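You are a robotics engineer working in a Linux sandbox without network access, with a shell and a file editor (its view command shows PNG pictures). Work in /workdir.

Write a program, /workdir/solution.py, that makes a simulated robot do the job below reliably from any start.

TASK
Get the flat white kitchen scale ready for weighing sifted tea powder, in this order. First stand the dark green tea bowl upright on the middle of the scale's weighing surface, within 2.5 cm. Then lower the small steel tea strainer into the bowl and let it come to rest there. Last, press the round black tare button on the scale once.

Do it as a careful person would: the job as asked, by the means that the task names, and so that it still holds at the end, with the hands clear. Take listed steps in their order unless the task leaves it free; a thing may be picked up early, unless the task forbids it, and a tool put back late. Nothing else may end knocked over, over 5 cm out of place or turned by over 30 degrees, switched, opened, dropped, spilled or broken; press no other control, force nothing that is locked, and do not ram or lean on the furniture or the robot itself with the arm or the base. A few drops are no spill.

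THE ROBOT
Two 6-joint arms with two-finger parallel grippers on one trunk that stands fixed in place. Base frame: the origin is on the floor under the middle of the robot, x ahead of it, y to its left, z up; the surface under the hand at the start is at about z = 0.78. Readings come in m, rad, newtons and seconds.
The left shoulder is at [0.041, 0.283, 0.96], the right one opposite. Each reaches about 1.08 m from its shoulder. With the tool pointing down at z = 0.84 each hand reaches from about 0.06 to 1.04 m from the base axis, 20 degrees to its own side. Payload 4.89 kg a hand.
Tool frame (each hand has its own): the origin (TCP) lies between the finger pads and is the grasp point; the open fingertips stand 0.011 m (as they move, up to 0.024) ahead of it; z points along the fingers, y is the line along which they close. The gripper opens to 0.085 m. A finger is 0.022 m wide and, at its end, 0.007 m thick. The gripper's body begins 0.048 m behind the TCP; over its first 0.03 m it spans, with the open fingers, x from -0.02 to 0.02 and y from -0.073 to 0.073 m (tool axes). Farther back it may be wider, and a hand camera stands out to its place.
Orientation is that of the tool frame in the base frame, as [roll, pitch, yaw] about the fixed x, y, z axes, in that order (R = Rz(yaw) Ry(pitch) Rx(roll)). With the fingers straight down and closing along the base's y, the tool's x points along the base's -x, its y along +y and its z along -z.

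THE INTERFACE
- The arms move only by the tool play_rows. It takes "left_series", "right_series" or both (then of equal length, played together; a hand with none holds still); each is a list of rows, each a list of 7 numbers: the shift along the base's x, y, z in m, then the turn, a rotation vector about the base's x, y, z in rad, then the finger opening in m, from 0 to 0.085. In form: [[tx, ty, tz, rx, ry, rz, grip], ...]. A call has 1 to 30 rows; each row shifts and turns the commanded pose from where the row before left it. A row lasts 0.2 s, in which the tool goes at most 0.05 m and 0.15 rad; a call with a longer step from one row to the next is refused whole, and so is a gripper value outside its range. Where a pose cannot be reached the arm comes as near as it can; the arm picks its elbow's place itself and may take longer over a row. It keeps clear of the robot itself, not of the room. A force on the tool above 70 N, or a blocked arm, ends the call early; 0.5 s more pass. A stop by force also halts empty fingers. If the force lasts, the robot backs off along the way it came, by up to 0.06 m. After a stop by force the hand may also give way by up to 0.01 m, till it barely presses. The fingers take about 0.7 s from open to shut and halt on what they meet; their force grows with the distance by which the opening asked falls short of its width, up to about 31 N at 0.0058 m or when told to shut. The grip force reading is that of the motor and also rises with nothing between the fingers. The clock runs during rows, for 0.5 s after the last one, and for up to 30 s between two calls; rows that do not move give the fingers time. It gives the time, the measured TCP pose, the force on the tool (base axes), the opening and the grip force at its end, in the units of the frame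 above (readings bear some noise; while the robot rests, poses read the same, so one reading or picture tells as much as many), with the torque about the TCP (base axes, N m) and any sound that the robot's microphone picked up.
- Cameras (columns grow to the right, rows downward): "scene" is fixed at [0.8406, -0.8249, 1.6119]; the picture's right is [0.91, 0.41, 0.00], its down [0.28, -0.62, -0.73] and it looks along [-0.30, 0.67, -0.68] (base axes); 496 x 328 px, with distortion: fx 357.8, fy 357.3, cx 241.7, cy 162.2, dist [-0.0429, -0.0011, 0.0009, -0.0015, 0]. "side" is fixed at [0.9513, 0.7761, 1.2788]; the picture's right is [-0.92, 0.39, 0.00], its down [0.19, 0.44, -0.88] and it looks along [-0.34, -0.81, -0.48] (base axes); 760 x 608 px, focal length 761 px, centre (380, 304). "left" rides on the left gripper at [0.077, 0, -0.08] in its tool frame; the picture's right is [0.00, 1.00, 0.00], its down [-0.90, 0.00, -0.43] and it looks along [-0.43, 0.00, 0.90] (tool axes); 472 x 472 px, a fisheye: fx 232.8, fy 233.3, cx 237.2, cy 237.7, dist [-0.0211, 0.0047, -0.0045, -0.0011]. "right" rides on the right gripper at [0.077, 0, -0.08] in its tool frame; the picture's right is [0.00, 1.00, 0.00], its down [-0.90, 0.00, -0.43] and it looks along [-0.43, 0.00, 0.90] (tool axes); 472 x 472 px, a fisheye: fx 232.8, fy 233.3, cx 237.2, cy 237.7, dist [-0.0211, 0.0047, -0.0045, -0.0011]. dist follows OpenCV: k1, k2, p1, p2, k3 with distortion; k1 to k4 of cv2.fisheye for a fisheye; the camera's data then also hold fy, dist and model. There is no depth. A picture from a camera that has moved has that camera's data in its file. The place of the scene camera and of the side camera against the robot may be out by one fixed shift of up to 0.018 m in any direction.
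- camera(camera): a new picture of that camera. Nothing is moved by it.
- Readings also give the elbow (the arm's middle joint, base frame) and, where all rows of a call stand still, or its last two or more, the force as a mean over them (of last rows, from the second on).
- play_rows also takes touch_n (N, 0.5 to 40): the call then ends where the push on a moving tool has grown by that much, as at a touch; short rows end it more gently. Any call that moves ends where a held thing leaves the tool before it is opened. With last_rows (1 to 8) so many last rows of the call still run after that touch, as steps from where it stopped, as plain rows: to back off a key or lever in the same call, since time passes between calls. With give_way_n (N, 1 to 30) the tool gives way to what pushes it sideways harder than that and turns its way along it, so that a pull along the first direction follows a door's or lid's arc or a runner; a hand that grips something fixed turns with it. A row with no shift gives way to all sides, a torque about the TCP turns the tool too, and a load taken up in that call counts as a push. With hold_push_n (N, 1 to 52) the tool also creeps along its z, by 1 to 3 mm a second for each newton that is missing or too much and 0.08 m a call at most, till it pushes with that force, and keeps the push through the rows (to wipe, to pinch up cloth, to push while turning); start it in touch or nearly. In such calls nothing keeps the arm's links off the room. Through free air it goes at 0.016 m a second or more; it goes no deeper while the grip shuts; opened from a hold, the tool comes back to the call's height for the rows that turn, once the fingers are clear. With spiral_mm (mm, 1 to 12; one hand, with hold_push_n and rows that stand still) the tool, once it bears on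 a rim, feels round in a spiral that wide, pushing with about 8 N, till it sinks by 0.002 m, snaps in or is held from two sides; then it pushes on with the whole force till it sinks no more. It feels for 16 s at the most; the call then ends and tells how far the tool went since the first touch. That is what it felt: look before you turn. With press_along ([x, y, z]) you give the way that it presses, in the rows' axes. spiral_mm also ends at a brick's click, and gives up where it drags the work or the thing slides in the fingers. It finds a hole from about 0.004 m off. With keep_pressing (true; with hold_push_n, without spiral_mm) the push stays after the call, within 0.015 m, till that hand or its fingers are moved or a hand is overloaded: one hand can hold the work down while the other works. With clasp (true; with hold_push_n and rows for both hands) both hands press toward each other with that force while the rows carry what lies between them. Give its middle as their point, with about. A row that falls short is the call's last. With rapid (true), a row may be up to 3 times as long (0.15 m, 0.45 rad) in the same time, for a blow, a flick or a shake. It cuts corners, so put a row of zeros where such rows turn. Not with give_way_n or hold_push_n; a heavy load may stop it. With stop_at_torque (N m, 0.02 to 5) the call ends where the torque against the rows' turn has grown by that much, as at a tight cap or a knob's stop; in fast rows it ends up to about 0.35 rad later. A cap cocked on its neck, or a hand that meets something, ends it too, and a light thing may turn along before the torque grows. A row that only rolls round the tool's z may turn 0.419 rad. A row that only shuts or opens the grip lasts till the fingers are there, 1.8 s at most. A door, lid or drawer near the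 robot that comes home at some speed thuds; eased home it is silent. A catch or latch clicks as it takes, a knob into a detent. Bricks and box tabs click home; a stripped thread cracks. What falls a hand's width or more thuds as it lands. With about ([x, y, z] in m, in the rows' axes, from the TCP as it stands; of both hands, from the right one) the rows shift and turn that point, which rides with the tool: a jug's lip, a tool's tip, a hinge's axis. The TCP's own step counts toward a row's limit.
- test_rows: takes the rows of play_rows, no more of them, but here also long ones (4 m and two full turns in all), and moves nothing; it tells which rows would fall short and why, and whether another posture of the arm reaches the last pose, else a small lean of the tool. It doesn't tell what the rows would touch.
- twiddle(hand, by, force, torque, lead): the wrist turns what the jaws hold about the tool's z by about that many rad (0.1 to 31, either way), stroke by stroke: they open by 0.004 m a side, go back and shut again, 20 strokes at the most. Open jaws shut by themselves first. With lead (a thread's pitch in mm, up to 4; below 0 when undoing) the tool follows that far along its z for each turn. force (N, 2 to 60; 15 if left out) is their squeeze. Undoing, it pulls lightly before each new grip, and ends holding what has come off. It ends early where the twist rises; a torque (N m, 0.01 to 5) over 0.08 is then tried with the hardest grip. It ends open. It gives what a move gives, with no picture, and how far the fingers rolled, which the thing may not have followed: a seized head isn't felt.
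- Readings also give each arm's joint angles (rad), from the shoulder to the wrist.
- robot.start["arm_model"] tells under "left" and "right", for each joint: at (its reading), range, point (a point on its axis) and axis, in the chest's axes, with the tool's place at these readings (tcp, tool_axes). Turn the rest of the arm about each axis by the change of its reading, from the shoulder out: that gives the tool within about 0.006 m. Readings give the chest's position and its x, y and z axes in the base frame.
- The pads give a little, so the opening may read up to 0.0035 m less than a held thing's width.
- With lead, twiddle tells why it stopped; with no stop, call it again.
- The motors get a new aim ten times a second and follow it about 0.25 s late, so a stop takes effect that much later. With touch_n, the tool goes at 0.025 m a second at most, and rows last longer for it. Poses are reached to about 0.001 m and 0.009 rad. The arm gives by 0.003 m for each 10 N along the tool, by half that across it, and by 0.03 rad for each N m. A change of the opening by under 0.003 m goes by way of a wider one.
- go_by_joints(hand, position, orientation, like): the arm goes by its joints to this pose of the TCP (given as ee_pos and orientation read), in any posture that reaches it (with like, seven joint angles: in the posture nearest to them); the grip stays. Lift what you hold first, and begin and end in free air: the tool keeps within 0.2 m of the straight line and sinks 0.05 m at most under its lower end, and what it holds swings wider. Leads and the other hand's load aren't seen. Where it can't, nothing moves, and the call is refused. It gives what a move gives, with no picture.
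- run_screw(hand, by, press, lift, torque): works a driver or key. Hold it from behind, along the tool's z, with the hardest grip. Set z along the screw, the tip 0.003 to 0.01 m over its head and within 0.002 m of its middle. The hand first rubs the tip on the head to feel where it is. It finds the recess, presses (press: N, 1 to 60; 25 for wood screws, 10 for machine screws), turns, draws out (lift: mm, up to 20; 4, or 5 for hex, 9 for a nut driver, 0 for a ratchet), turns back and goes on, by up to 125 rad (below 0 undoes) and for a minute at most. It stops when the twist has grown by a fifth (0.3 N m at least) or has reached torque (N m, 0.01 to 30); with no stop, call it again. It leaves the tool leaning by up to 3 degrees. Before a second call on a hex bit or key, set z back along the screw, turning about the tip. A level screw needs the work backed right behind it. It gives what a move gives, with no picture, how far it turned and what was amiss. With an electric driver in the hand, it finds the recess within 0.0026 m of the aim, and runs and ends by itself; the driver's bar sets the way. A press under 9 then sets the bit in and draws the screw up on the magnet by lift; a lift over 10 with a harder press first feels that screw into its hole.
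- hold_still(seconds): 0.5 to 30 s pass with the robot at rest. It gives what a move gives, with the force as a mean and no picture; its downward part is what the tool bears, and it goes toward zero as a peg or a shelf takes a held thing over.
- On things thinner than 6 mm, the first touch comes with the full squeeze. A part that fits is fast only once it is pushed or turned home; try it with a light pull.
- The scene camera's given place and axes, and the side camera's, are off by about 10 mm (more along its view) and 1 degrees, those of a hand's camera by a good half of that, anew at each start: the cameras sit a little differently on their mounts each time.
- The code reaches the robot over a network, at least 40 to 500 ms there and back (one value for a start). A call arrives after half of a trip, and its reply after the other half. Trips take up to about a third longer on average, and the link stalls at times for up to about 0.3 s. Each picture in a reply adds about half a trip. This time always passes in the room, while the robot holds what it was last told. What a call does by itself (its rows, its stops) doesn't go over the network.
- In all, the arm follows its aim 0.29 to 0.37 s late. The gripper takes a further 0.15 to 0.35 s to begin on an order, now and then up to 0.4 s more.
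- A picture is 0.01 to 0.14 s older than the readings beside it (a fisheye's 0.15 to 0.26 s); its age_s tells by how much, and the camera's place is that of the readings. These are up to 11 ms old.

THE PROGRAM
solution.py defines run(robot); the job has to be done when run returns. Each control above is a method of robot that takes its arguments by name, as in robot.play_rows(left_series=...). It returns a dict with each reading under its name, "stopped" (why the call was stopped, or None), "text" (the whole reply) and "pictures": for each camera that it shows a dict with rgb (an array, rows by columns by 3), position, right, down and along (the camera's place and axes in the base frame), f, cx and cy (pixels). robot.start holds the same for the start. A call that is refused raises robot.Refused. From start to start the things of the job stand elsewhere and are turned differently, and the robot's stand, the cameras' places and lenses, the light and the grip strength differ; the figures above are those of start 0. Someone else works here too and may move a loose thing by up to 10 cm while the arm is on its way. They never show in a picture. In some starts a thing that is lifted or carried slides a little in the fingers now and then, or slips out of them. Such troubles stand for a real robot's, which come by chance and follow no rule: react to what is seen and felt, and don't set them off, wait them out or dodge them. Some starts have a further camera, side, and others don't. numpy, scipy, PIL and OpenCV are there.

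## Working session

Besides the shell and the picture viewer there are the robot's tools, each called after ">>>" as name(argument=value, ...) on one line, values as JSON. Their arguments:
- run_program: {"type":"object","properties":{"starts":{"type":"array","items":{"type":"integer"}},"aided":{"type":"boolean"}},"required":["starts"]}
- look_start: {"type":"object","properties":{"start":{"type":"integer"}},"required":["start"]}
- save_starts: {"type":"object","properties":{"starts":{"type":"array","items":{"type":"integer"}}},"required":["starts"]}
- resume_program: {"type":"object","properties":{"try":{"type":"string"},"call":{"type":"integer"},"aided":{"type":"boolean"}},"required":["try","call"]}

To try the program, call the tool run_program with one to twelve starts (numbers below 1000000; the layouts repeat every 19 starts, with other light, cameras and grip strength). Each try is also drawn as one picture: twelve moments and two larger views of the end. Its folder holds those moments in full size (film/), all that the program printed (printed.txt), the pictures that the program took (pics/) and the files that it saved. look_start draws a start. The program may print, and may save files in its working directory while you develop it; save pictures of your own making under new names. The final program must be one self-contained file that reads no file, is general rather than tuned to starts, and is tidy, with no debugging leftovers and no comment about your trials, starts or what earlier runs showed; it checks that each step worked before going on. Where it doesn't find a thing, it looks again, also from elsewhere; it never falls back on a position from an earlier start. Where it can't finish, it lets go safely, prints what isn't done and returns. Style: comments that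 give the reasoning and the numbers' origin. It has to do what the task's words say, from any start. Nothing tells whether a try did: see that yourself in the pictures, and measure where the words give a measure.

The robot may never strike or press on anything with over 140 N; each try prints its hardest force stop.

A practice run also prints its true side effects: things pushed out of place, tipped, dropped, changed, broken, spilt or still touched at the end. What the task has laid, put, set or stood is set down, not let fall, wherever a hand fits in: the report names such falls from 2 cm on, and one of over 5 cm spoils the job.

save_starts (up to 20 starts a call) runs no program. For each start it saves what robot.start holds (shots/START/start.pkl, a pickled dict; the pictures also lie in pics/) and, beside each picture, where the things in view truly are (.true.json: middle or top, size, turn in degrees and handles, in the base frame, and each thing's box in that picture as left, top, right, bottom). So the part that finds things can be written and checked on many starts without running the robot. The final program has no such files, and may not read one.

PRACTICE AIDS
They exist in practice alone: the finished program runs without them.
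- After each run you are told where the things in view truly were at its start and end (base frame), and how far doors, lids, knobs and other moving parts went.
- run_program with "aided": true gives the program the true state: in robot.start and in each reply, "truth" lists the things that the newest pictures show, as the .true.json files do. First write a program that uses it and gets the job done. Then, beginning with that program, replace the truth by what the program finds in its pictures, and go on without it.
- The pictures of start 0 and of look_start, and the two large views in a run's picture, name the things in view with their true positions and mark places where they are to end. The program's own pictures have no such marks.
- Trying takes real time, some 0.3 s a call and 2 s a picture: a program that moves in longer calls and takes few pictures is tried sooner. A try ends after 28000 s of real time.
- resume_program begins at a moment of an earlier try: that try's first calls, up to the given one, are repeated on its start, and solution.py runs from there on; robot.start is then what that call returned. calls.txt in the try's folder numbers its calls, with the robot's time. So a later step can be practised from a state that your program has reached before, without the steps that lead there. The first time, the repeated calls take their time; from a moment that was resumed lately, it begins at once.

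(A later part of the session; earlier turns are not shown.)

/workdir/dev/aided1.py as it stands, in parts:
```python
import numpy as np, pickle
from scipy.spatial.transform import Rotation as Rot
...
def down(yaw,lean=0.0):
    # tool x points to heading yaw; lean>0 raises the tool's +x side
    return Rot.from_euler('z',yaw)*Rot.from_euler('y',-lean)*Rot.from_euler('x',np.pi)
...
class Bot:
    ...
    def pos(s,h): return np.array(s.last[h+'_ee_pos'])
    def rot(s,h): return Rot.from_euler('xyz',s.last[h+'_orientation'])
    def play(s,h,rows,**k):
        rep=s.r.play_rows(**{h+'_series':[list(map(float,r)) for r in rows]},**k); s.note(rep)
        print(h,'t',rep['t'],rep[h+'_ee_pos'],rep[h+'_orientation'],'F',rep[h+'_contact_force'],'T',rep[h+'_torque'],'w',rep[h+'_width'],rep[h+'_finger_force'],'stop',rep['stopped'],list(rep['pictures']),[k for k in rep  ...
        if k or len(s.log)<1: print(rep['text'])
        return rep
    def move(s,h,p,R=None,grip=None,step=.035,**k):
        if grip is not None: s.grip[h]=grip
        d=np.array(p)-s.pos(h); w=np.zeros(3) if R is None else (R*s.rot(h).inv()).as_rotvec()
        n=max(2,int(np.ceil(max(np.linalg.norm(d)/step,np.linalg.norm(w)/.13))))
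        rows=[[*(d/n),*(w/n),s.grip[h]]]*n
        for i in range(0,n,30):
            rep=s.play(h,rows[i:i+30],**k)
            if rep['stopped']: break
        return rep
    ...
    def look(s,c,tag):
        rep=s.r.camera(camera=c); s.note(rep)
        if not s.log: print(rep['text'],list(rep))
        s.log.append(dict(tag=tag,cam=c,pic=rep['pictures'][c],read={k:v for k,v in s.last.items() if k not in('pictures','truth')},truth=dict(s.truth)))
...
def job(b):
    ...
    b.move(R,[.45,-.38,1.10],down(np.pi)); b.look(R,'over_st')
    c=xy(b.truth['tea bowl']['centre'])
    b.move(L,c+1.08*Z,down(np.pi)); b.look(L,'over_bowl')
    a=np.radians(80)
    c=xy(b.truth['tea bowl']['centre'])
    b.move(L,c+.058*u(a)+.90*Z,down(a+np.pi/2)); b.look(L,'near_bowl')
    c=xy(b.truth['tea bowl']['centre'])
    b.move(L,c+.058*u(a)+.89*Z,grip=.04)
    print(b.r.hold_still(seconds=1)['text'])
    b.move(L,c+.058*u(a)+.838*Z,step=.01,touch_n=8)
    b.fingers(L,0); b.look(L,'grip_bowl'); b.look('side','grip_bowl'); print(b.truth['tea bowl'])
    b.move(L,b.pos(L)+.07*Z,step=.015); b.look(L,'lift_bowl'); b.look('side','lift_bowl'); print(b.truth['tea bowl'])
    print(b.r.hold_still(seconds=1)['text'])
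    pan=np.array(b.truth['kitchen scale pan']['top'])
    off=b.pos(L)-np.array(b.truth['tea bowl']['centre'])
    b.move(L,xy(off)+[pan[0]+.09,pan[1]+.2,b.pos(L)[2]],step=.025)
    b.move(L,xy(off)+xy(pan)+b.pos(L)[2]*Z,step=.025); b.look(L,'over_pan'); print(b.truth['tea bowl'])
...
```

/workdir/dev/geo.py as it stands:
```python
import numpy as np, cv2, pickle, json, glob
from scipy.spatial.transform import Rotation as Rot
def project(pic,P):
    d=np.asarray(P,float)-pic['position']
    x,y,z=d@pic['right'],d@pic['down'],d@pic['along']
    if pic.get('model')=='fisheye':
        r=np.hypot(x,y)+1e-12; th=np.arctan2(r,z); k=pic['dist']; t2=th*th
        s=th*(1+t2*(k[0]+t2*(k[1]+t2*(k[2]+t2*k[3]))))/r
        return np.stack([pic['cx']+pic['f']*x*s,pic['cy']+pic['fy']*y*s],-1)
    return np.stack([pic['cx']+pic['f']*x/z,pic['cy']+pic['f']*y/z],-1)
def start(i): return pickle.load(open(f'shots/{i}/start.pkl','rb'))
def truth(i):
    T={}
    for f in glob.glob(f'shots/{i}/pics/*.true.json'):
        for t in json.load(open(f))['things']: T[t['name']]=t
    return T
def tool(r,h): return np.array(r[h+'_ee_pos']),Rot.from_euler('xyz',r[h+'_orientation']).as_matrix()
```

View /workdir/dev/v.png

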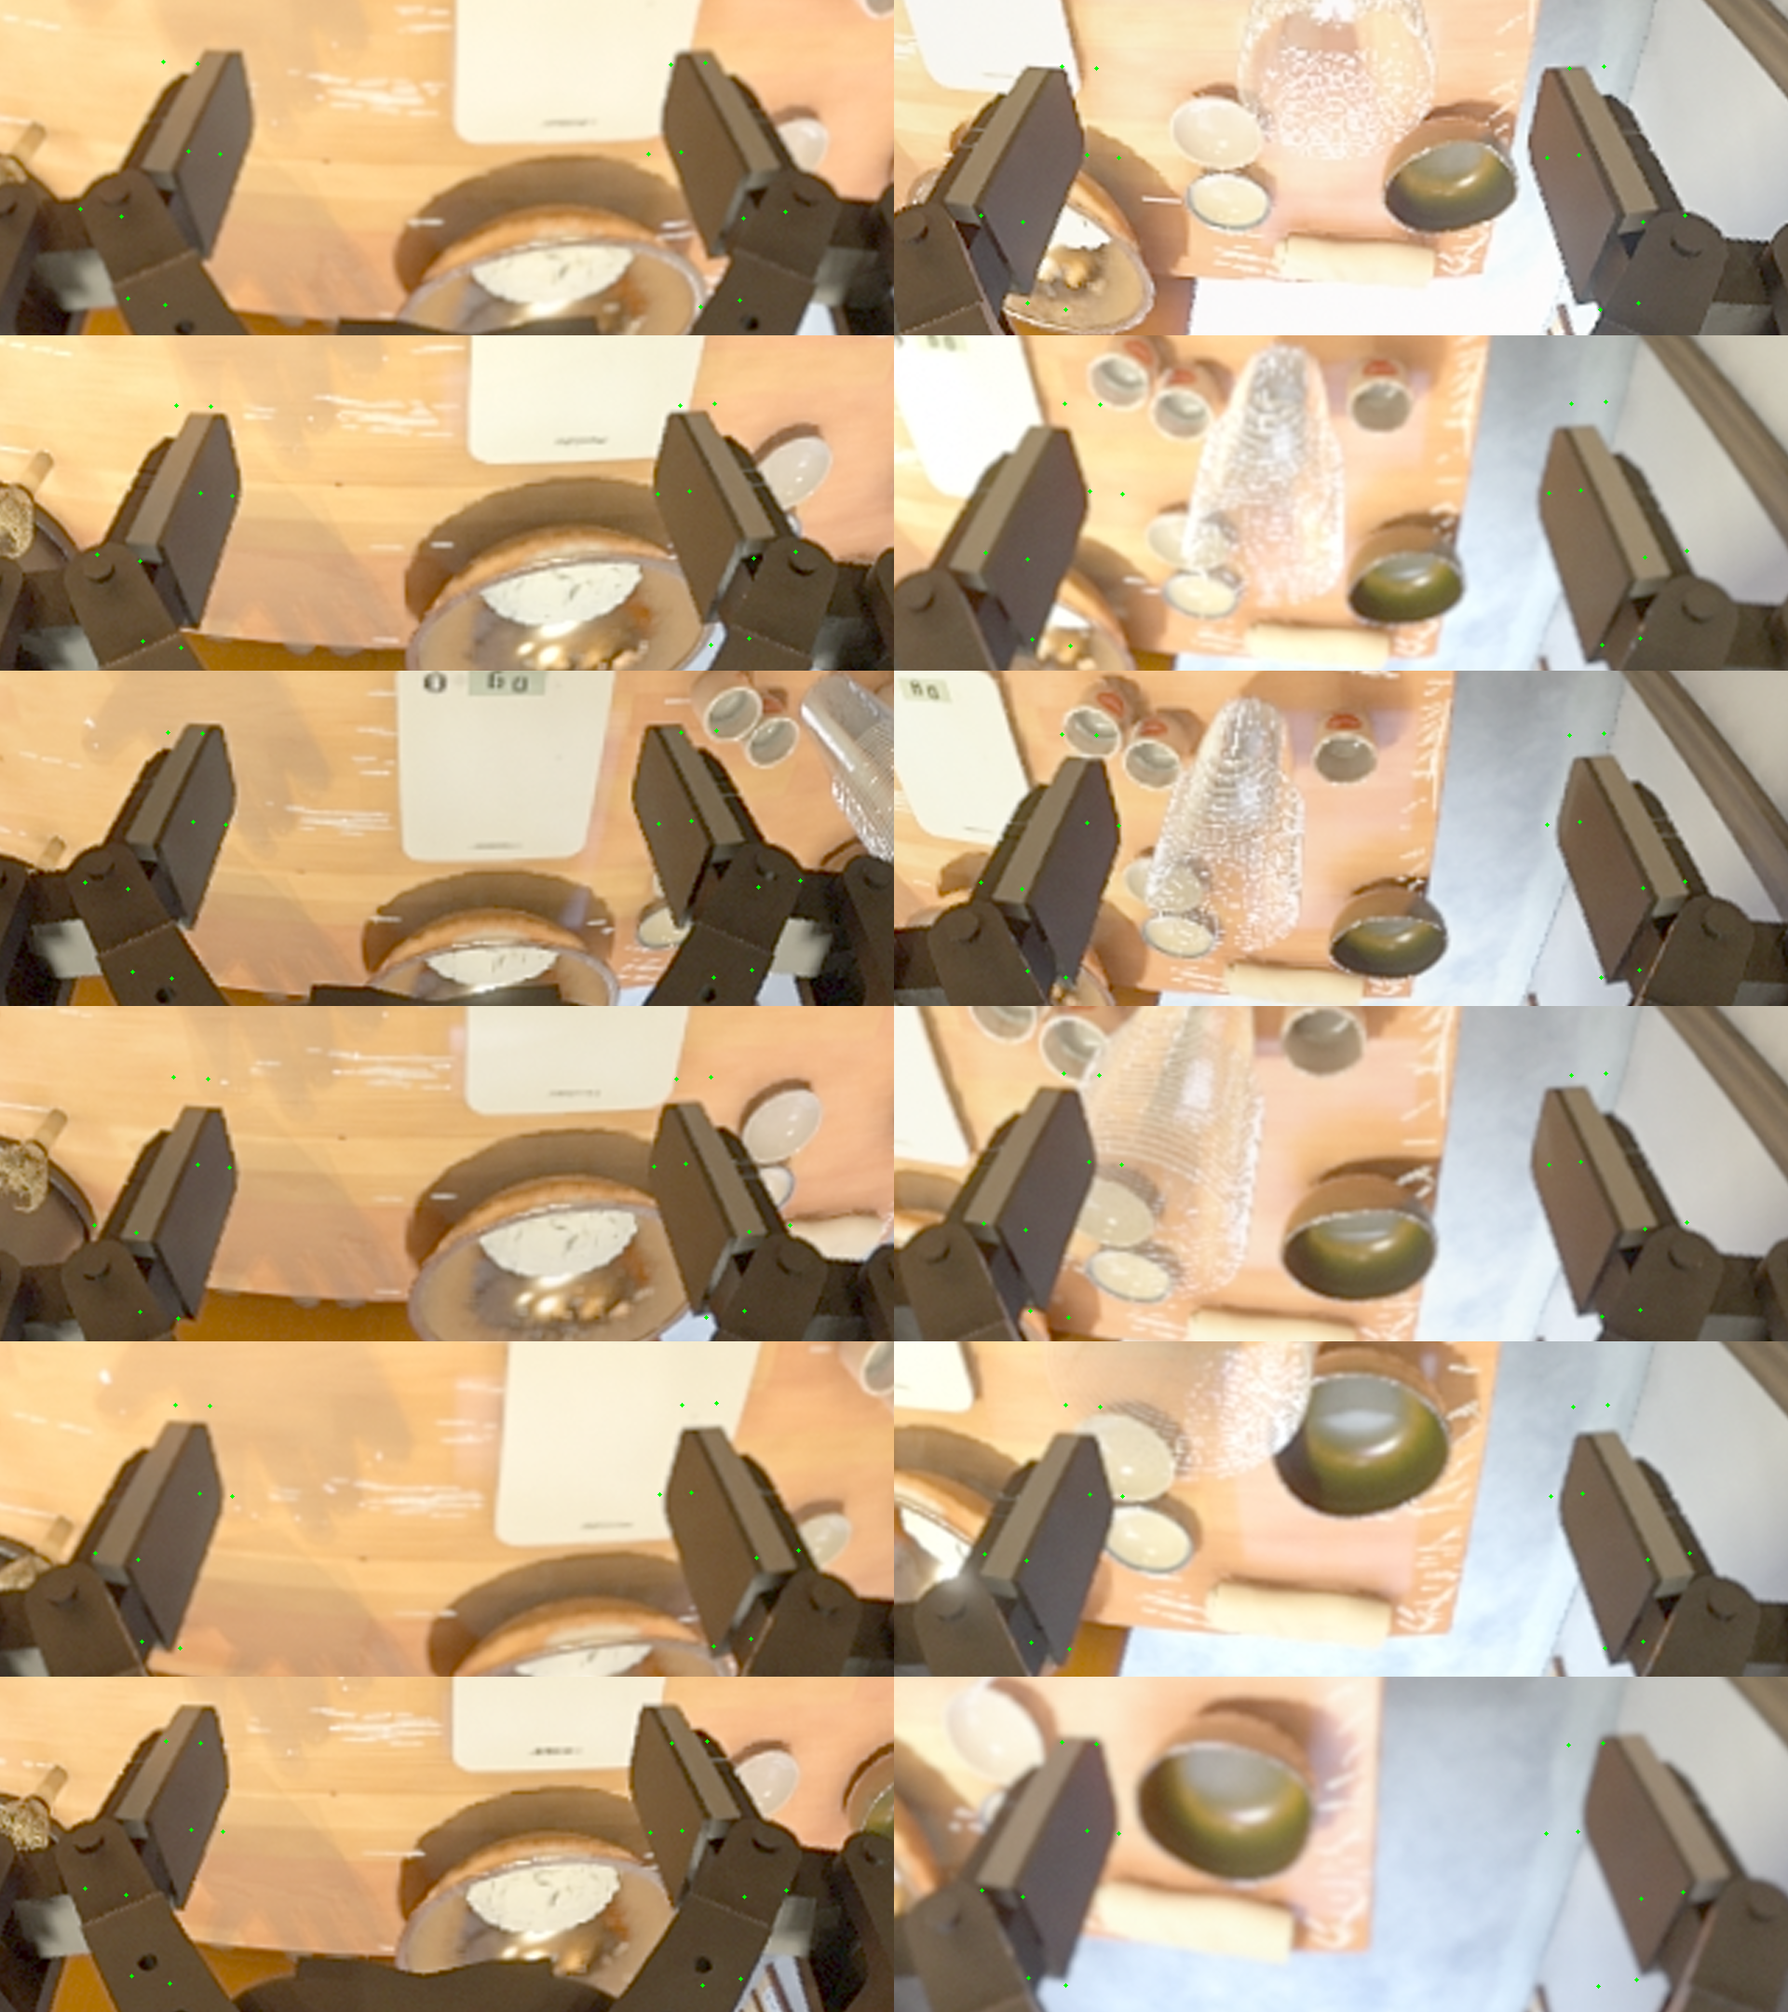

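```bash
cd /workdir; python3 - <<'E'
import sys; sys.path.insert(0,'dev')
from geo import *
L=pickle.load(open('runs/002_start5/log.pkl','rb'))
for e in L:
    h=e['cam']
    if h in('left','right'):
        p,R=tool(e['read'],h); pic=e['pic']
        print(h,e['tag'],np.round(R.T@(pic['position']-p),4),np.round(R.T@pic['along'],4),np.round(R.T@pic['right'],4),pic['age_s'])
E
sed -n 1,45p runs/002_start5/printed.txt | cut -c1-400 | tail -25
```

```text
right over_st [ 0.0779 -0.0002 -0.0799] [-0.428  -0.0023  0.9038] [5.0e-04 1.0e+00 2.8e-03] 0.203
left over_bowl [ 0.0777 -0.0001 -0.0799] [-4.311e-01  5.000e-04  9.022e-01] [-2.e-04  1.e+00 -7.e-04] 0.169
left near_bowl [ 0.0775 -0.0003 -0.0796] [-0.4317  0.0018  0.9021] [ 8.0e-04  1.0e+00 -1.7e-03] 0.157
left grip_bowl [ 0.0774 -0.0001 -0.0794] [-4.306e-01  3.000e-04  9.025e-01] [-5.e-04  1.e+00 -5.e-04] 0.182
left lift_bowl [ 0.0771 -0.0006 -0.0795] [-0.4295  0.0012  0.9031] [ 9.0000e-04  1.0001e+00 -1.0000e-03] 0.182
left over_pan [ 0.0773 -0.0004 -0.079 ] [-4.305e-01  1.000e-04  9.026e-01] [7.e-04 1.e+00 4.e-04] 0.165
left on_pan [ 0.0774 -0.0001 -0.0794] [-4.305e-01  4.000e-04  9.026e-01] [ 7.e-04  1.e+00 -2.e-04] 0.164
left left_pan [ 0.0769 -0.0001 -0.0795] [-4.290e-01  3.000e-04  9.033e-01] [1.2e-03 1.0e+00 3.0e-04] 0.17
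left left_pan2 [ 0.0773 -0.0006 -0.0801] [-4.296e-01 -1.000e-04  9.030e-01] [-0.      0.9999  0.    ] 0.169
right st1 [ 0.077  -0.0013 -0.0796] [-4.318e-01 -8.000e-04  9.020e-01] [-0.e+00  1.e+00  8.e-04] 0.195
right st2 [ 0.0772 -0.0016 -0.0793] [-0.4314  0.0012  0.9022] [ 1.0000e-03  1.0001e+00 -9.0000e-04] 0.195
right grip_st [ 0.0768 -0.001  -0.0797] [-0.4304  0.      0.9027] [-8.e-04  1.e+00 -5.e-04] 0.199
right lift_st [ 0.0767 -0.0013 -0.0797] [-4.303e-01  2.000e-04  9.027e-01] [-7.e-04  1.e+00 -5.e-04] 0.19
right carry_st [ 0.0765 -0.0014 -0.0796] [-4.292e-01 -2.000e-04  9.031e-01] [-3.e-04  1.e+00  2.e-04] 0.195
right over_st2 [ 0.0761 -0.0014 -0.079 ] [-4.289e-01 -4.000e-04  9.033e-01] [-4.e-04  1.e+00  3.e-04] 0.194
right in_st [ 0.0767 -0.0012 -0.0795] [-0.4298 -0.001   0.9029] [-3.e-04  1.e+00  1.e-03] 0.213
right rel_st [ 0.0766 -0.0012 -0.0793] [-4.298e-01 -9.000e-04  9.029e-01] [-2.e-04  1.e+00  9.e-04] 0.19
right btn1 [ 0.0781 -0.0006 -0.0795] [-4.288e-01  3.000e-04  9.034e-01] [ 2.e-04  1.e+00 -3.e-04] 0.193
right btn2 [ 0.0781 -0.0006 -0.0794] [-4.303e-01  3.000e-04  9.027e-01] [1.1e-03 1.0e+00 1.0e-04] 0.193
right btn3 [ 0.0783 -0.0008 -0.0799] [-0.4305  0.0012  0.9026] [ 1.2e-03  1.0e+00 -8.0e-04] 0.202
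right btn4 [ 0.0781 -0.0002 -0.08  ] [-4.303e-01  2.000e-04  9.027e-01] [7.e-04 1.e+00 1.e-04] 0.196
right end [ 0.078  -0.0004 -0.0798] [-4.299e-01 -2.000e-04  9.029e-01] [5.e-04 1.e+00 4.e-04] 0.194
chest axes: [[1.0, -0.0001, 0.0], [0.0001, 1.0, 0.0], [0.0, 0.0, 1.0]]
taken ['stopped', 'text', 'taken', 'truth', 'pictures']
left t 5.9 [0.8225, 0.3825, 1.0806] [-3.141, -0.002, 3.142] F [0.1, 0.0, -0.1] T [-0.02, 0.04, 0.02] w 0.0851 0.2 stop None [] ["left joints allow a turn about the tool's z of"]
left t 8.6 [0.8323, 0.4413, 0.9004] [-3.14, -0.004, 2.97] F [-1.1, 0.8, -0.5] T [0.0, 0.03, 0.02] w 0.0851 0.0 stop None [] ["left joints allow a turn about the tool's z of"]
left t 11.1 [0.8294, 0.4412, 0.8896] [-3.141, -0.002, 2.97] F [-0.3, 1.1, -0.2] T [0.0, 0.05, 0.02] w 0.0404 0.0 stop None [] ["left joints allow a turn about the tool's z of"]
t: 12.9
left_ee_pos: [0.8294, 0.4411, 0.8897]
left_orientation: [-3.141, -0.002, 2.97]
left_contact_force: [-0.1, 0.3, -0.2]
left_mean force: [-0.17, 0.07, 0.01]
left_torque: [-0.01, -0.04, 0.01]
left_width: 0.0404
left_finger_force: 0.0
left_joint angles: [-0.202, 0.756, 0.0, 1.173, 1.927, 1.571, -0.374]
left_elbow: [0.3455, 0.4727, 1.2671]
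right_ee_pos: [0.451, -0.3793, 1.1012]
right_orientation: [3.142, 0.0, 3.141]
right_contact_force: [0.5, -0.6, 0.2]
right_mean force: [-0.04, 0.05, 0.2]
right_torque: [0.03, -0.02, 0.01]
right_width: 0.0852
right_finger_force: 0.0
right_joint angles: [-0.244, -0.29, 0.0, 1.922, 1.632, 1.571, -0.244]
right_elbow: [-0.0554, -0.3832, 1.3651]
chest position: [-0.0, 0.0001, 0.9599]
```

>>> save_starts(starts=[19,20,21,22,23,24,25,26,27,28,29,30,31,32,33,34,35,36,37])

```text
shots/19: start.pkl, pics/000_scene.true.json, pics/000_right.true.json, pics/000_left.true.json, pics/000_side.true.json
shots/20: start.pkl, pics/000_scene.true.json, pics/000_right.true.json, pics/000_left.true.json, pics/000_side.true.json
shots/21: start.pkl, pics/000_scene.true.json, pics/000_right.true.json, pics/000_left.true.json, pics/000_side.true.json
shots/22: start.pkl, pics/000_scene.true.json, pics/000_right.true.json, pics/000_left.true.json, pics/000_side.true.json
shots/23: start.pkl, pics/000_scene.true.json, pics/000_right.true.json, pics/000_left.true.json, pics/000_side.true.json
shots/24: start.pkl, pics/000_scene.true.json, pics/000_right.true.json, pics/000_left.true.json, pics/000_side.true.json
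shots/25: start.pkl, pics/000_scene.true.json, pics/000_right.true.json, pics/000_left.true.json, pics/000_side.true.json
shots/26: start.pkl, pics/000_scene.true.json, pics/000_right.true.json, pics/000_left.true.json, pics/000_side.true.json
shots/27: start.pkl, pics/000_scene.true.json, pics/000_right.true.json, pics/000_left.true.json, pics/000_side.true.json
shots/28: start.pkl, pics/000_scene.true.json, pics/000_right.true.json, pics/000_left.true.json, pics/000_side.true.json
shots/29: start.pkl, pics/000_scene.true.json, pics/000_right.true.json, pics/000_left.true.json, pics/000_side.true.json
shots/30: start.pkl, pics/000_scene.true.json, pics/000_right.true.json, pics/000_left.true.json, pics/000_side.true.json
shots/31: start.pkl, pics/000_scene.true.json, pics/000_right.true.json, pics/000_left.true.json, pics/000_side.true.json
shots/32: start.pkl, pics/000_scene.true.json, pics/000_right.true.json, pics/000_left.true.json, pics/000_side.true.json
shots/33: start.pkl, pics/000_scene.true.json, pics/000_right.true.json, pics/000_left.true.json, pics/000_side.true.json
shots/34: start.pkl, pics/000_scene.true.json, pics/000_right.true.json, pics/000_left.true.json, pics/000_side.true.json
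shots/35: start.pkl, pics/000_scene.true.json, pics/000_right.true.json, pics/000_left.true.json, pics/000_side.true.json
shots/36: start.pkl, pics/000_scene.true.json, pics/000_right.true.json, pics/000_left.true.json, pics/000_side.true.json
shots/37: start.pkl, pics/000_scene.true.json, pics/000_right.true.json, pics/000_left.true.json, pics/000_side.true.json
```

```bash
cd /workdir; python3 - <<'E'
import re
s=open('dev/aided1.py').read()
s=re.sub(r"; b\.look\('side','\w+'\)","",s)
s=s.replace("""        print(h,'t',rep['t'],rep[h+'_ee_pos'],rep[h+'_orientation'],'F',rep[h+'_contact_force'],'T',rep[h+'_torque'],'w',rep[h+'_width'],rep[h+'_finger_force'],'stop',rep['stopped'],list(rep['pictures']),[k for k in rep if k not in s.r.start])
        if k or len(s.log)<1: print(rep['text'])
""","""        print(h,'t',rep['t'],rep[h+'_ee_pos'],'F',rep[h+'_contact_force'],'T',rep[h+'_torque'],'w',rep[h+'_width'],rep[h+'_finger_force'],'stop',rep['stopped'],{k:rep[k] for k in rep if k not in s.r.start and 'allow' not in k and 'mean' not in k})
""")
s=s.replace("print(b.r.hold_still(seconds=1)['text'])","pass").replace("if not s.log: print(rep['text'],list(rep))","print('look',tag,[(n[4:],s.truth[n]['centre'],s.truth[n]['yaw'],s.truth[n]['tilt']) for n in('tea bowl','tea strainer')],s.truth['kitchen scale pan']['top'])")
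s=re.sub(r"; print\(b\.truth\['[a-z ]+'\]\)","",s)
s=s.replace("import numpy as np, pickle","import numpy as np, pickle, builtins\ndef print(*a):\n    builtins.print(*a,file=open('trace.txt','a'))")
# turn through the middle of the wrist's range
s=s.replace("""        d=np.array(p)-s.pos(h); w=""","""        if R is not None:
            hd=lambda R:np.arctan2(*R.as_matrix()[[1,0],0])%(2*np.pi)
            if abs(hd(R)-hd(s.rot(h)))>3: s.move(h,s.pos(h),down((hd(R)+hd(s.rot(h)))/2))
        d=np.array(p)-s.pos(h); w=""")
open('solution.py','w').write(s)
E
cp solution.py dev/aided2.py
```

```text
(no output)
```

>>> run_program(starts=[0,1,2,3,4,6,7,8], aided=true)

```text
start 0: the program ran to its end; ended at 84 s after 54 calls; force stops 0; side effects: none; picture: runs/004_start0/film.png
truly, at the start (base frame, m): tea bowl middle [0.857, 0.331, 0.81], turned -13.0 degrees; kitchen scale pan top [0.698, -0.08, 0.798], turned -90.0 degrees; tea strainer middle [0.287, -0.505, 0.804], turned 76.0 degrees; kitchen scale tare button middle [0.594, -0.135, 0.799], slid to -0.0 (shut 0.0, open 0.002); plastic cup middle [0.632, 0.229, 0.926], turned -90.0 degrees; plastic cup middle [0.632, 0.229, 0.921], turned -90.0 degrees; plastic cup middle [0.632, 0.229, 0.916], turned -90.0 degrees; plastic cup middle [0.632, 0.229, 0.911], turned -90.0 degrees; plastic cup middle [0.632, 0.229, 0.906], turned -90.0 degrees; plastic cup middle [0.632, 0.229, 0.901], turned -90.0 degrees; plastic cup middle [0.632, 0.229, 0.896], turned -90.0 degrees; plastic cup middle [0.632, 0.229, 0.891], turned -90.0 degrees; plastic cup middle [0.632, 0.229, 0.886], turned -90.0 degrees; plastic cup middle [0.632, 0.229, 0.881], turned -90.0 degrees; plastic cup middle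 [0.632, 0.229, 0.876], turned -90.0 degrees; plastic cup middle [0.632, 0.229, 0.872], turned -90.0 degrees
truly, at the end (base frame, m): tea bowl middle [0.699, -0.076, 0.828], turned -20.0 degrees; kitchen scale pan top [0.698, -0.08, 0.798], turned -90.0 degrees; tea strainer middle [0.287, -0.505, 0.804], turned 76.0 degrees; kitchen scale tare button middle [0.594, -0.135, 0.799], slid to -0.0 (shut 0.0, open 0.002); kitchen scale middle [0.68, -0.08, 0.789], turned -90.0 degrees; plastic cup middle [0.632, 0.229, 0.926], turned -90.0 degrees; plastic cup middle [0.632, 0.229, 0.921], turned -90.0 degrees; plastic cup middle [0.632, 0.229, 0.916], turned -90.0 degrees; plastic cup middle [0.632, 0.229, 0.911], turned -90.0 degrees; plastic cup middle [0.632, 0.229, 0.906], turned -90.0 degrees; plastic cup middle [0.632, 0.229, 0.901], turned -90.0 degrees; plastic cup middle [0.632, 0.229, 0.896], turned -90.0 degrees; plastic cup middle [0.632, 0.229, 0.891], turned -90.0 degrees; plastic cup middle [0.632, 0.229, 0.886], turned -90.0 degrees; plastic cup middle [0.632, 0.229, 0.881], turned -90.0 degrees; plastic cup middle [0.632, 0.229, 0.876], turned -90.0 degrees
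truly, parts that move: kitchen scale tare button slides from 0 (shut) to 2 (open) mm: -0 at the start, -0 to -0 on the way, -0 at the end

start 1: the program ran to its end; ended at 81 s after 54 calls; force stops 0; side effects: tea strainer was let fall 3 cm into its place; picture: runs/004_start1/film.png
truly, at the start (base frame, m): tea bowl middle [0.9, 0.389, 0.81], turned 102.0 degrees; kitchen scale pan top [0.748, -0.03, 0.798], turned -90.0 degrees; tea strainer middle [0.49, -0.37, 0.804], turned -145.0 degrees; kitchen scale tare button middle [0.644, -0.085, 0.799], slid to -0.0 (shut 0.0, open 0.002); plastic cup middle [0.682, 0.279, 0.926], turned -90.0 degrees; plastic cup middle [0.682, 0.279, 0.921], turned -90.0 degrees; plastic cup middle [0.682, 0.279, 0.916], turned -90.0 degrees; plastic cup middle [0.682, 0.279, 0.911], turned -90.0 degrees; kitchen scale middle [0.73, -0.03, 0.789], turned -90.0 degrees; plastic cup middle [0.682, 0.279, 0.906], turned -90.0 degrees; plastic cup middle [0.682, 0.279, 0.901], turned -90.0 degrees; plastic cup middle [0.682, 0.279, 0.896], turned -90.0 degrees; plastic glove middle [0.709, -0.282, 0.782], its own corners [[0.602, -0.222, 0.78], [0.59, -0.365, 0.78], [0.726, -0.405, 0.796], [0.814, -0.217, 0.79]], 100% lying open; plastic cup middle [0.682, 0.279, 0.891], turned -90.0 degrees; plastic glove middle [0.716, -0.291, 0.78], its own corners [[0.588, -0.24, 0.78], [0.604, -0.385, 0.78], [0.748, -0.42, 0.781], [0.862, -0.246, 0.78]], 100% lying open; plastic cup middle [0.682, 0.279, 0.886], turned -90.0 degrees
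truly, at the end (base frame, m): tea bowl middle [0.91, 0.423, 0.81], turned 115.0 degrees; kitchen scale pan top [0.748, -0.03, 0.798], turned -90.0 degrees; tea strainer middle [0.801, 0.048, 0.808], turned 129.0 degrees; kitchen scale tare button middle [0.644, -0.085, 0.799], slid to -0.0 (shut 0.0, open 0.002); plastic cup middle [0.682, 0.279, 0.926], turned -90.0 degrees; plastic cup middle [0.682, 0.279, 0.921], turned -90.0 degrees; kitchen scale middle [0.73, -0.03, 0.789], turned -90.0 degrees; plastic cup middle [0.682, 0.279, 0.916], turned -90.0 degrees; plastic cup middle [0.682, 0.279, 0.911], turned -90.0 degrees; plastic cup middle [0.682, 0.279, 0.906], turned -90.0 degrees; plastic cup middle [0.682, 0.279, 0.901], turned -90.0 degrees; plastic cup middle [0.682, 0.279, 0.896], turned -90.0 degrees; plastic cup middle [0.682, 0.279, 0.891], turned -90.0 degrees; plastic cup middle [0.682, 0.279, 0.886], turned -90.0 degrees; plastic cup middle [0.682, 0.279, 0.881], turned -90.0 degrees; plastic cup middle [0.682, 0.279, 0.876], turned -90.0 degrees
truly, parts that move: kitchen scale tare button slides from 0 (shut) to 2 (open) mm: -0 at the start, -0 to -0 on the way, -0 at the end

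start 2: the program ran to its end; ended at 88 s after 54 calls; force stops 0; side effects: none; picture: runs/004_start2/film.png
truly, at the start (base frame, m): tea bowl middle [0.926, 0.455, 0.81], turned -178.0 degrees; kitchen scale pan top [0.748, 0.02, 0.798], turned -90.0 degrees; tea strainer middle [0.378, -0.185, 0.804], turned 102.0 degrees; kitchen scale tare button middle [0.644, -0.035, 0.799], slid to -0.0 (shut 0.0, open 0.002); plastic cup middle [0.682, 0.329, 0.926], turned -90.0 degrees; plastic cup middle [0.682, 0.329, 0.921], turned -90.0 degrees; plastic cup middle [0.682, 0.329, 0.916], turned -90.0 degrees; plastic cup middle [0.682, 0.329, 0.911], turned -90.0 degrees; plastic cup middle [0.682, 0.329, 0.906], turned -90.0 degrees; plastic cup middle [0.682, 0.329, 0.901], turned -90.0 degrees; plastic cup middle [0.682, 0.329, 0.896], turned -90.0 degrees; plastic cup middle [0.682, 0.329, 0.891], turned -90.0 degrees; plastic cup middle [0.682, 0.329, 0.886], turned -90.0 degrees; plastic cup middle [0.682, 0.329, 0.881], turned -90.0 degrees; plastic cup middle [0.682, 0.329, 0.876], turned -90.0 degrees; plastic cup middle [0.682, 0.329, 0.872], turned -90.0 degrees
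truly, at the end (base frame, m): tea bowl middle [0.749, 0.022, 0.828], turned -177.0 degrees; kitchen scale pan top [0.748, 0.02, 0.798], turned -90.0 degrees; tea strainer middle [0.75, -0.018, 0.854], turned 90.0 degrees; kitchen scale tare button middle [0.644, -0.035, 0.799], slid to -0.0 (shut 0.0, open 0.002); plastic cup middle [0.682, 0.329, 0.926], turned -90.0 degrees; plastic cup middle [0.682, 0.329, 0.921], turned -90.0 degrees; plastic cup middle [0.682, 0.329, 0.916], turned -90.0 degrees; plastic cup middle [0.682, 0.329, 0.911], turned -90.0 degrees; plastic cup middle [0.682, 0.329, 0.906], turned -90.0 degrees; plastic cup middle [0.682, 0.329, 0.901], turned -90.0 degrees; plastic cup middle [0.682, 0.329, 0.896], turned -90.0 degrees; kitchen scale middle [0.73, 0.02, 0.789], turned -90.0 degrees; plastic cup middle [0.682, 0.329, 0.891], turned -90.0 degrees; plastic cup middle [0.682, 0.329, 0.886], turned -90.0 degrees; plastic cup middle [0.682, 0.329, 0.881], turned -90.0 degrees; plastic cup middle [0.682, 0.329, 0.876], turned -90.0 degrees
truly, parts that move: kitchen scale tare button slides from 0 (shut) to 2 (open) mm: -0 at the start, -0 to -0 on the way, -0 at the end

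start 3: the program ran to its end; ended at 101 s after 54 calls; force stops 0; side effects: none; picture: runs/004_start3/film.png
truly, at the start (base frame, m): tea bowl middle [0.813, 0.313, 0.81], turned 122.0 degrees; kitchen scale pan top [0.698, -0.08, 0.798], turned -90.0 degrees; tea strainer middle [0.343, -0.317, 0.804], turned -112.0 degrees; kitchen scale tare button middle [0.594, -0.135, 0.799], slid to -0.0 (shut 0.0, open 0.002); plastic cup middle [0.632, 0.229, 0.926], turned -90.0 degrees; plastic cup middle [0.632, 0.229, 0.921], turned -90.0 degrees; plastic cup middle [0.632, 0.229, 0.916], turned -90.0 degrees; plastic cup middle [0.632, 0.229, 0.911], turned -90.0 degrees; plastic cup middle [0.632, 0.229, 0.906], turned -90.0 degrees; plastic cup middle [0.632, 0.229, 0.901], turned -90.0 degrees; plastic cup middle [0.632, 0.229, 0.896], turned -90.0 degrees; plastic cup middle [0.632, 0.229, 0.891], turned -90.0 degrees; plastic cup middle [0.632, 0.229, 0.886], turned -90.0 degrees; plastic cup middle [0.632, 0.229, 0.881], turned -90.0 degrees; plastic cup middle [0.632, 0.229, 0.876], turned -90.0 degrees; plastic cup middle [0.632, 0.229, 0.872], turned -90.0 degrees
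truly, at the end (base frame, m): tea bowl middle [0.698, -0.079, 0.828], turned 121.0 degrees; kitchen scale pan top [0.698, -0.08, 0.798], turned -90.0 degrees; tea strainer middle [0.699, -0.122, 0.856], turned 90.0 degrees; kitchen scale tare button middle [0.594, -0.135, 0.799], slid to -0.0 (shut 0.0, open 0.002); kitchen scale middle [0.68, -0.08, 0.789], turned -90.0 degrees; plastic cup middle [0.632, 0.229, 0.926], turned -90.0 degrees; plastic cup middle [0.632, 0.229, 0.921], turned -90.0 degrees; plastic cup middle [0.632, 0.229, 0.916], turned -90.0 degrees; plastic cup middle [0.632, 0.229, 0.911], turned -90.0 degrees; plastic cup middle [0.632, 0.229, 0.906], turned -90.0 degrees; plastic cup middle [0.632, 0.229, 0.901], turned -90.0 degrees; plastic cup middle [0.632, 0.229, 0.896], turned -90.0 degrees; plastic cup middle [0.632, 0.229, 0.891], turned -90.0 degrees; plastic cup middle [0.632, 0.229, 0.886], turned -90.0 degrees; plastic cup middle [0.632, 0.229, 0.881], turned -90.0 degrees; plastic cup middle [0.632, 0.229, 0.876], turned -90.0 degrees
truly, parts that move: kitchen scale tare button slides from 0 (shut) to 2 (open) mm: -0 at the start, -0 to -0 on the way, -0 at the end

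start 4: the program ran to its end; ended at 90 s after 55 calls; force stops 0; side effects: none; picture: runs/004_start4/film.png
truly, at the start (base frame, m): tea bowl middle [0.769, 0.346, 0.81], turned -166.0 degrees; kitchen scale pan top [0.698, -0.08, 0.798], turned -90.0 degrees; tea strainer middle [0.276, -0.368, 0.804], turned -61.0 degrees; kitchen scale tare button middle [0.594, -0.135, 0.799], slid to -0.0 (shut 0.0, open 0.002); plastic cup middle [0.632, 0.229, 0.926], turned -90.0 degrees; plastic cup middle [0.632, 0.229, 0.921], turned -90.0 degrees; plastic cup middle [0.632, 0.229, 0.916], turned -90.0 degrees; plastic cup middle [0.632, 0.229, 0.911], turned -90.0 degrees; plastic cup middle [0.632, 0.229, 0.906], turned -90.0 degrees; plastic cup middle [0.632, 0.229, 0.901], turned -90.0 degrees; plastic cup middle [0.632, 0.229, 0.896], turned -90.0 degrees; plastic cup middle [0.632, 0.229, 0.891], turned -90.0 degrees; plastic cup middle [0.632, 0.229, 0.886], turned -90.0 degrees; plastic cup middle [0.632, 0.229, 0.881], turned -90.0 degrees; plastic cup middle [0.632, 0.229, 0.876], turned -90.0 degrees; plastic cup middle [0.632, 0.229, 0.872], turned -90.0 degrees
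truly, at the end (base frame, m): tea bowl middle [0.698, -0.079, 0.828], turned -165.0 degrees; kitchen scale pan top [0.698, -0.08, 0.798], turned -90.0 degrees; tea strainer middle [0.276, -0.368, 0.804], turned -61.0 degrees; kitchen scale tare button middle [0.594, -0.135, 0.799], slid to -0.0 (shut 0.0, open 0.002); kitchen scale middle [0.68, -0.08, 0.789], turned -90.0 degrees; plastic cup middle [0.632, 0.229, 0.926], turned -90.0 degrees; plastic cup middle [0.632, 0.229, 0.921], turned -90.0 degrees; plastic cup middle [0.632, 0.229, 0.916], turned -90.0 degrees; plastic cup middle [0.632, 0.229, 0.911], turned -90.0 degrees; plastic cup middle [0.632, 0.229, 0.906], turned -90.0 degrees; plastic cup middle [0.632, 0.229, 0.901], turned -90.0 degrees; plastic cup middle [0.632, 0.229, 0.896], turned -90.0 degrees; plastic cup middle [0.632, 0.229, 0.891], turned -90.0 degrees; plastic cup middle [0.632, 0.229, 0.886], turned -90.0 degrees; plastic cup middle [0.632, 0.229, 0.881], turned -90.0 degrees; plastic cup middle [0.632, 0.229, 0.876], turned -90.0 degrees
truly, parts that move: kitchen scale tare button slides from 0 (shut) to 2 (open) mm: -0 at the start, -0 to -0 on the way, -0 at the end

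start 6: the program ran to its end; ended at 76 s after 54 calls; force stops 0; side effects: none; picture: runs/004_start6/film.png
truly, at the start (base frame, m): tea bowl middle [0.839, 0.378, 0.81], turned -47.0 degrees; kitchen scale pan top [0.698, -0.03, 0.798], turned -90.0 degrees; tea strainer middle [0.384, -0.201, 0.804], turned -167.0 degrees; kitchen scale tare button middle [0.594, -0.085, 0.799], slid to -0.0 (shut 0.0, open 0.002); plastic cup middle [0.632, 0.279, 0.926], turned -90.0 degrees; plastic cup middle [0.632, 0.279, 0.921], turned -90.0 degrees; plastic cup middle [0.632, 0.279, 0.916], turned -90.0 degrees; plastic cup middle [0.632, 0.279, 0.911], turned -90.0 degrees; plastic cup middle [0.632, 0.279, 0.906], turned -90.0 degrees; plastic cup middle [0.632, 0.279, 0.901], turned -90.0 degrees; plastic cup middle [0.632, 0.279, 0.896], turned -90.0 degrees; plastic cup middle [0.632, 0.279, 0.891], turned -90.0 degrees; plastic cup middle [0.632, 0.279, 0.886], turned -90.0 degrees; plastic cup middle [0.632, 0.279, 0.881], turned -90.0 degrees; plastic cup middle [0.632, 0.279, 0.876], turned -90.0 degrees; plastic cup middle [0.632, 0.279, 0.872], turned -90.0 degrees
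truly, at the end (base frame, m): tea bowl middle [0.696, -0.028, 0.828], turned -48.0 degrees; kitchen scale pan top [0.698, -0.03, 0.798], turned -90.0 degrees; tea strainer middle [0.696, -0.072, 0.855], turned 89.0 degrees; kitchen scale tare button middle [0.594, -0.085, 0.799], slid to -0.0 (shut 0.0, open 0.002); plastic cup middle [0.632, 0.279, 0.926], turned -90.0 degrees; plastic cup middle [0.632, 0.279, 0.921], turned -90.0 degrees; plastic cup middle [0.632, 0.279, 0.916], turned -90.0 degrees; plastic cup middle [0.632, 0.279, 0.911], turned -90.0 degrees; plastic cup middle [0.632, 0.279, 0.906], turned -90.0 degrees; kitchen scale middle [0.68, -0.03, 0.789], turned -90.0 degrees; plastic cup middle [0.632, 0.279, 0.901], turned -90.0 degrees; plastic cup middle [0.632, 0.279, 0.896], turned -90.0 degrees; plastic cup middle [0.632, 0.279, 0.891], turned -90.0 degrees; plastic cup middle [0.632, 0.279, 0.886], turned -90.0 degrees; plastic cup middle [0.632, 0.279, 0.881], turned -90.0 degrees; plastic cup middle [0.632, 0.279, 0.876], turned -90.0 degrees
truly, parts that move: kitchen scale tare button slides from 0 (shut) to 2 (open) mm: -0 at the start, -0 to -0 on the way, -0 at the end

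start 7: the program ran to its end; ended at 75 s after 54 calls; force stops 0; side effects: none; picture: runs/004_start7/film.png
truly, at the start (base frame, m): tea bowl middle [0.872, 0.401, 0.81], turned -149.0 degrees; kitchen scale pan top [0.698, 0.02, 0.798], turned -90.0 degrees; tea strainer middle [0.384, -0.401, 0.804], turned -136.0 degrees; kitchen scale tare button middle [0.594, -0.035, 0.799], slid to -0.0 (shut 0.0, open 0.002); plastic cup middle [0.632, 0.329, 0.926], turned -90.0 degrees; plastic cup middle [0.632, 0.329, 0.921], turned -90.0 degrees; plastic cup middle [0.632, 0.329, 0.916], turned -90.0 degrees; plastic cup middle [0.632, 0.329, 0.911], turned -90.0 degrees; plastic cup middle [0.632, 0.329, 0.906], turned -90.0 degrees; plastic cup middle [0.632, 0.329, 0.901], turned -90.0 degrees; plastic cup middle [0.632, 0.329, 0.896], turned -90.0 degrees; kitchen scale middle [0.68, 0.02, 0.789], turned -90.0 degrees; plastic cup middle [0.632, 0.329, 0.891], turned -90.0 degrees; plastic cup middle [0.632, 0.329, 0.886], turned -90.0 degrees; plastic glove middle [0.659, -0.232, 0.782], its own corners [[0.552, -0.172, 0.78], [0.54, -0.315, 0.78], [0.676, -0.355, 0.796], [0.764, -0.167, 0.79]], 100% lying open; plastic cup middle [0.632, 0.329, 0.881], turned -90.0 degrees
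truly, at the end (base frame, m): tea bowl middle [0.698, 0.022, 0.828], turned -149.0 degrees; kitchen scale pan top [0.698, 0.02, 0.798], turned -90.0 degrees; tea strainer middle [0.698, -0.021, 0.855], turned 91.0 degrees; kitchen scale tare button middle [0.594, -0.035, 0.799], slid to -0.0 (shut 0.0, open 0.002); plastic cup middle [0.632, 0.329, 0.926], turned -90.0 degrees; plastic cup middle [0.632, 0.329, 0.921], turned -90.0 degrees; plastic cup middle [0.632, 0.329, 0.916], turned -90.0 degrees; plastic cup middle [0.632, 0.329, 0.911], turned -90.0 degrees; plastic cup middle [0.632, 0.329, 0.906], turned -90.0 degrees; plastic cup middle [0.632, 0.329, 0.901], turned -90.0 degrees; plastic cup middle [0.632, 0.329, 0.896], turned -90.0 degrees; plastic cup middle [0.632, 0.329, 0.891], turned -90.0 degrees; plastic cup middle [0.632, 0.329, 0.886], turned -90.0 degrees; plastic cup middle [0.632, 0.329, 0.881], turned -90.0 degrees; kitchen scale middle [0.68, 0.02, 0.789], turned -90.0 degrees; plastic cup middle [0.632, 0.329, 0.876], turned -90.0 degrees
truly, parts that move: kitchen scale tare button slides from 0 (shut) to 2 (open) mm: -0 at the start, -0 to -0 on the way, -0 at the end

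start 8: the program ran to its end; ended at 81 s after 54 calls; force stops 0; side effects: none; picture: runs/004_start8/film.png
truly, at the start (base frame, m): tea bowl middle [0.829, 0.348, 0.81], turned 136.0 degrees; kitchen scale pan top [0.748, -0.03, 0.798], turned -90.0 degrees; tea strainer middle [0.352, -0.298, 0.804], turned -135.0 degrees; kitchen scale tare button middle [0.644, -0.085, 0.799], slid to -0.0 (shut 0.0, open 0.002); plastic cup middle [0.682, 0.279, 0.926], turned -90.0 degrees; plastic cup middle [0.682, 0.279, 0.921], turned -90.0 degrees; plastic cup middle [0.682, 0.279, 0.916], turned -90.0 degrees; plastic cup middle [0.682, 0.279, 0.911], turned -90.0 degrees; plastic cup middle [0.682, 0.279, 0.906], turned -90.0 degrees; plastic cup middle [0.682, 0.279, 0.901], turned -90.0 degrees; plastic cup middle [0.682, 0.279, 0.896], turned -90.0 degrees; plastic cup middle [0.682, 0.279, 0.891], turned -90.0 degrees; plastic cup middle [0.682, 0.279, 0.886], turned -90.0 degrees; plastic cup middle [0.682, 0.279, 0.881], turned -90.0 degrees; plastic cup middle [0.682, 0.279, 0.876], turned -90.0 degrees; plastic cup middle [0.682, 0.279, 0.872], turned -90.0 degrees
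truly, at the end (base frame, m): tea bowl middle [0.749, -0.028, 0.828], turned 115.0 degrees; kitchen scale pan top [0.748, -0.03, 0.798], turned -90.0 degrees; tea strainer middle [0.749, -0.07, 0.856], turned 90.0 degrees; kitchen scale tare button middle [0.644, -0.085, 0.799], slid to -0.0 (shut 0.0, open 0.002); plastic cup middle [0.682, 0.279, 0.926], turned -90.0 degrees; plastic cup middle [0.682, 0.279, 0.921], turned -90.0 degrees; plastic cup middle [0.682, 0.279, 0.916], turned -90.0 degrees; kitchen scale middle [0.73, -0.03, 0.789], turned -90.0 degrees; plastic cup middle [0.682, 0.279, 0.911], turned -90.0 degrees; plastic cup middle [0.682, 0.279, 0.906], turned -90.0 degrees; plastic cup middle [0.682, 0.279, 0.901], turned -90.0 degrees; plastic cup middle [0.682, 0.279, 0.896], turned -90.0 degrees; plastic cup middle [0.682, 0.279, 0.891], turned -90.0 degrees; plastic cup middle [0.682, 0.279, 0.886], turned -90.0 degrees; plastic cup middle [0.682, 0.279, 0.881], turned -90.0 degrees; plastic cup middle [0.682, 0.279, 0.876], turned -90.0 degrees
truly, parts that move: kitchen scale tare button slides from 0 (shut) to 2 (open) mm: -0 at the start, -0 to -0 on the way, -0 at the end
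```

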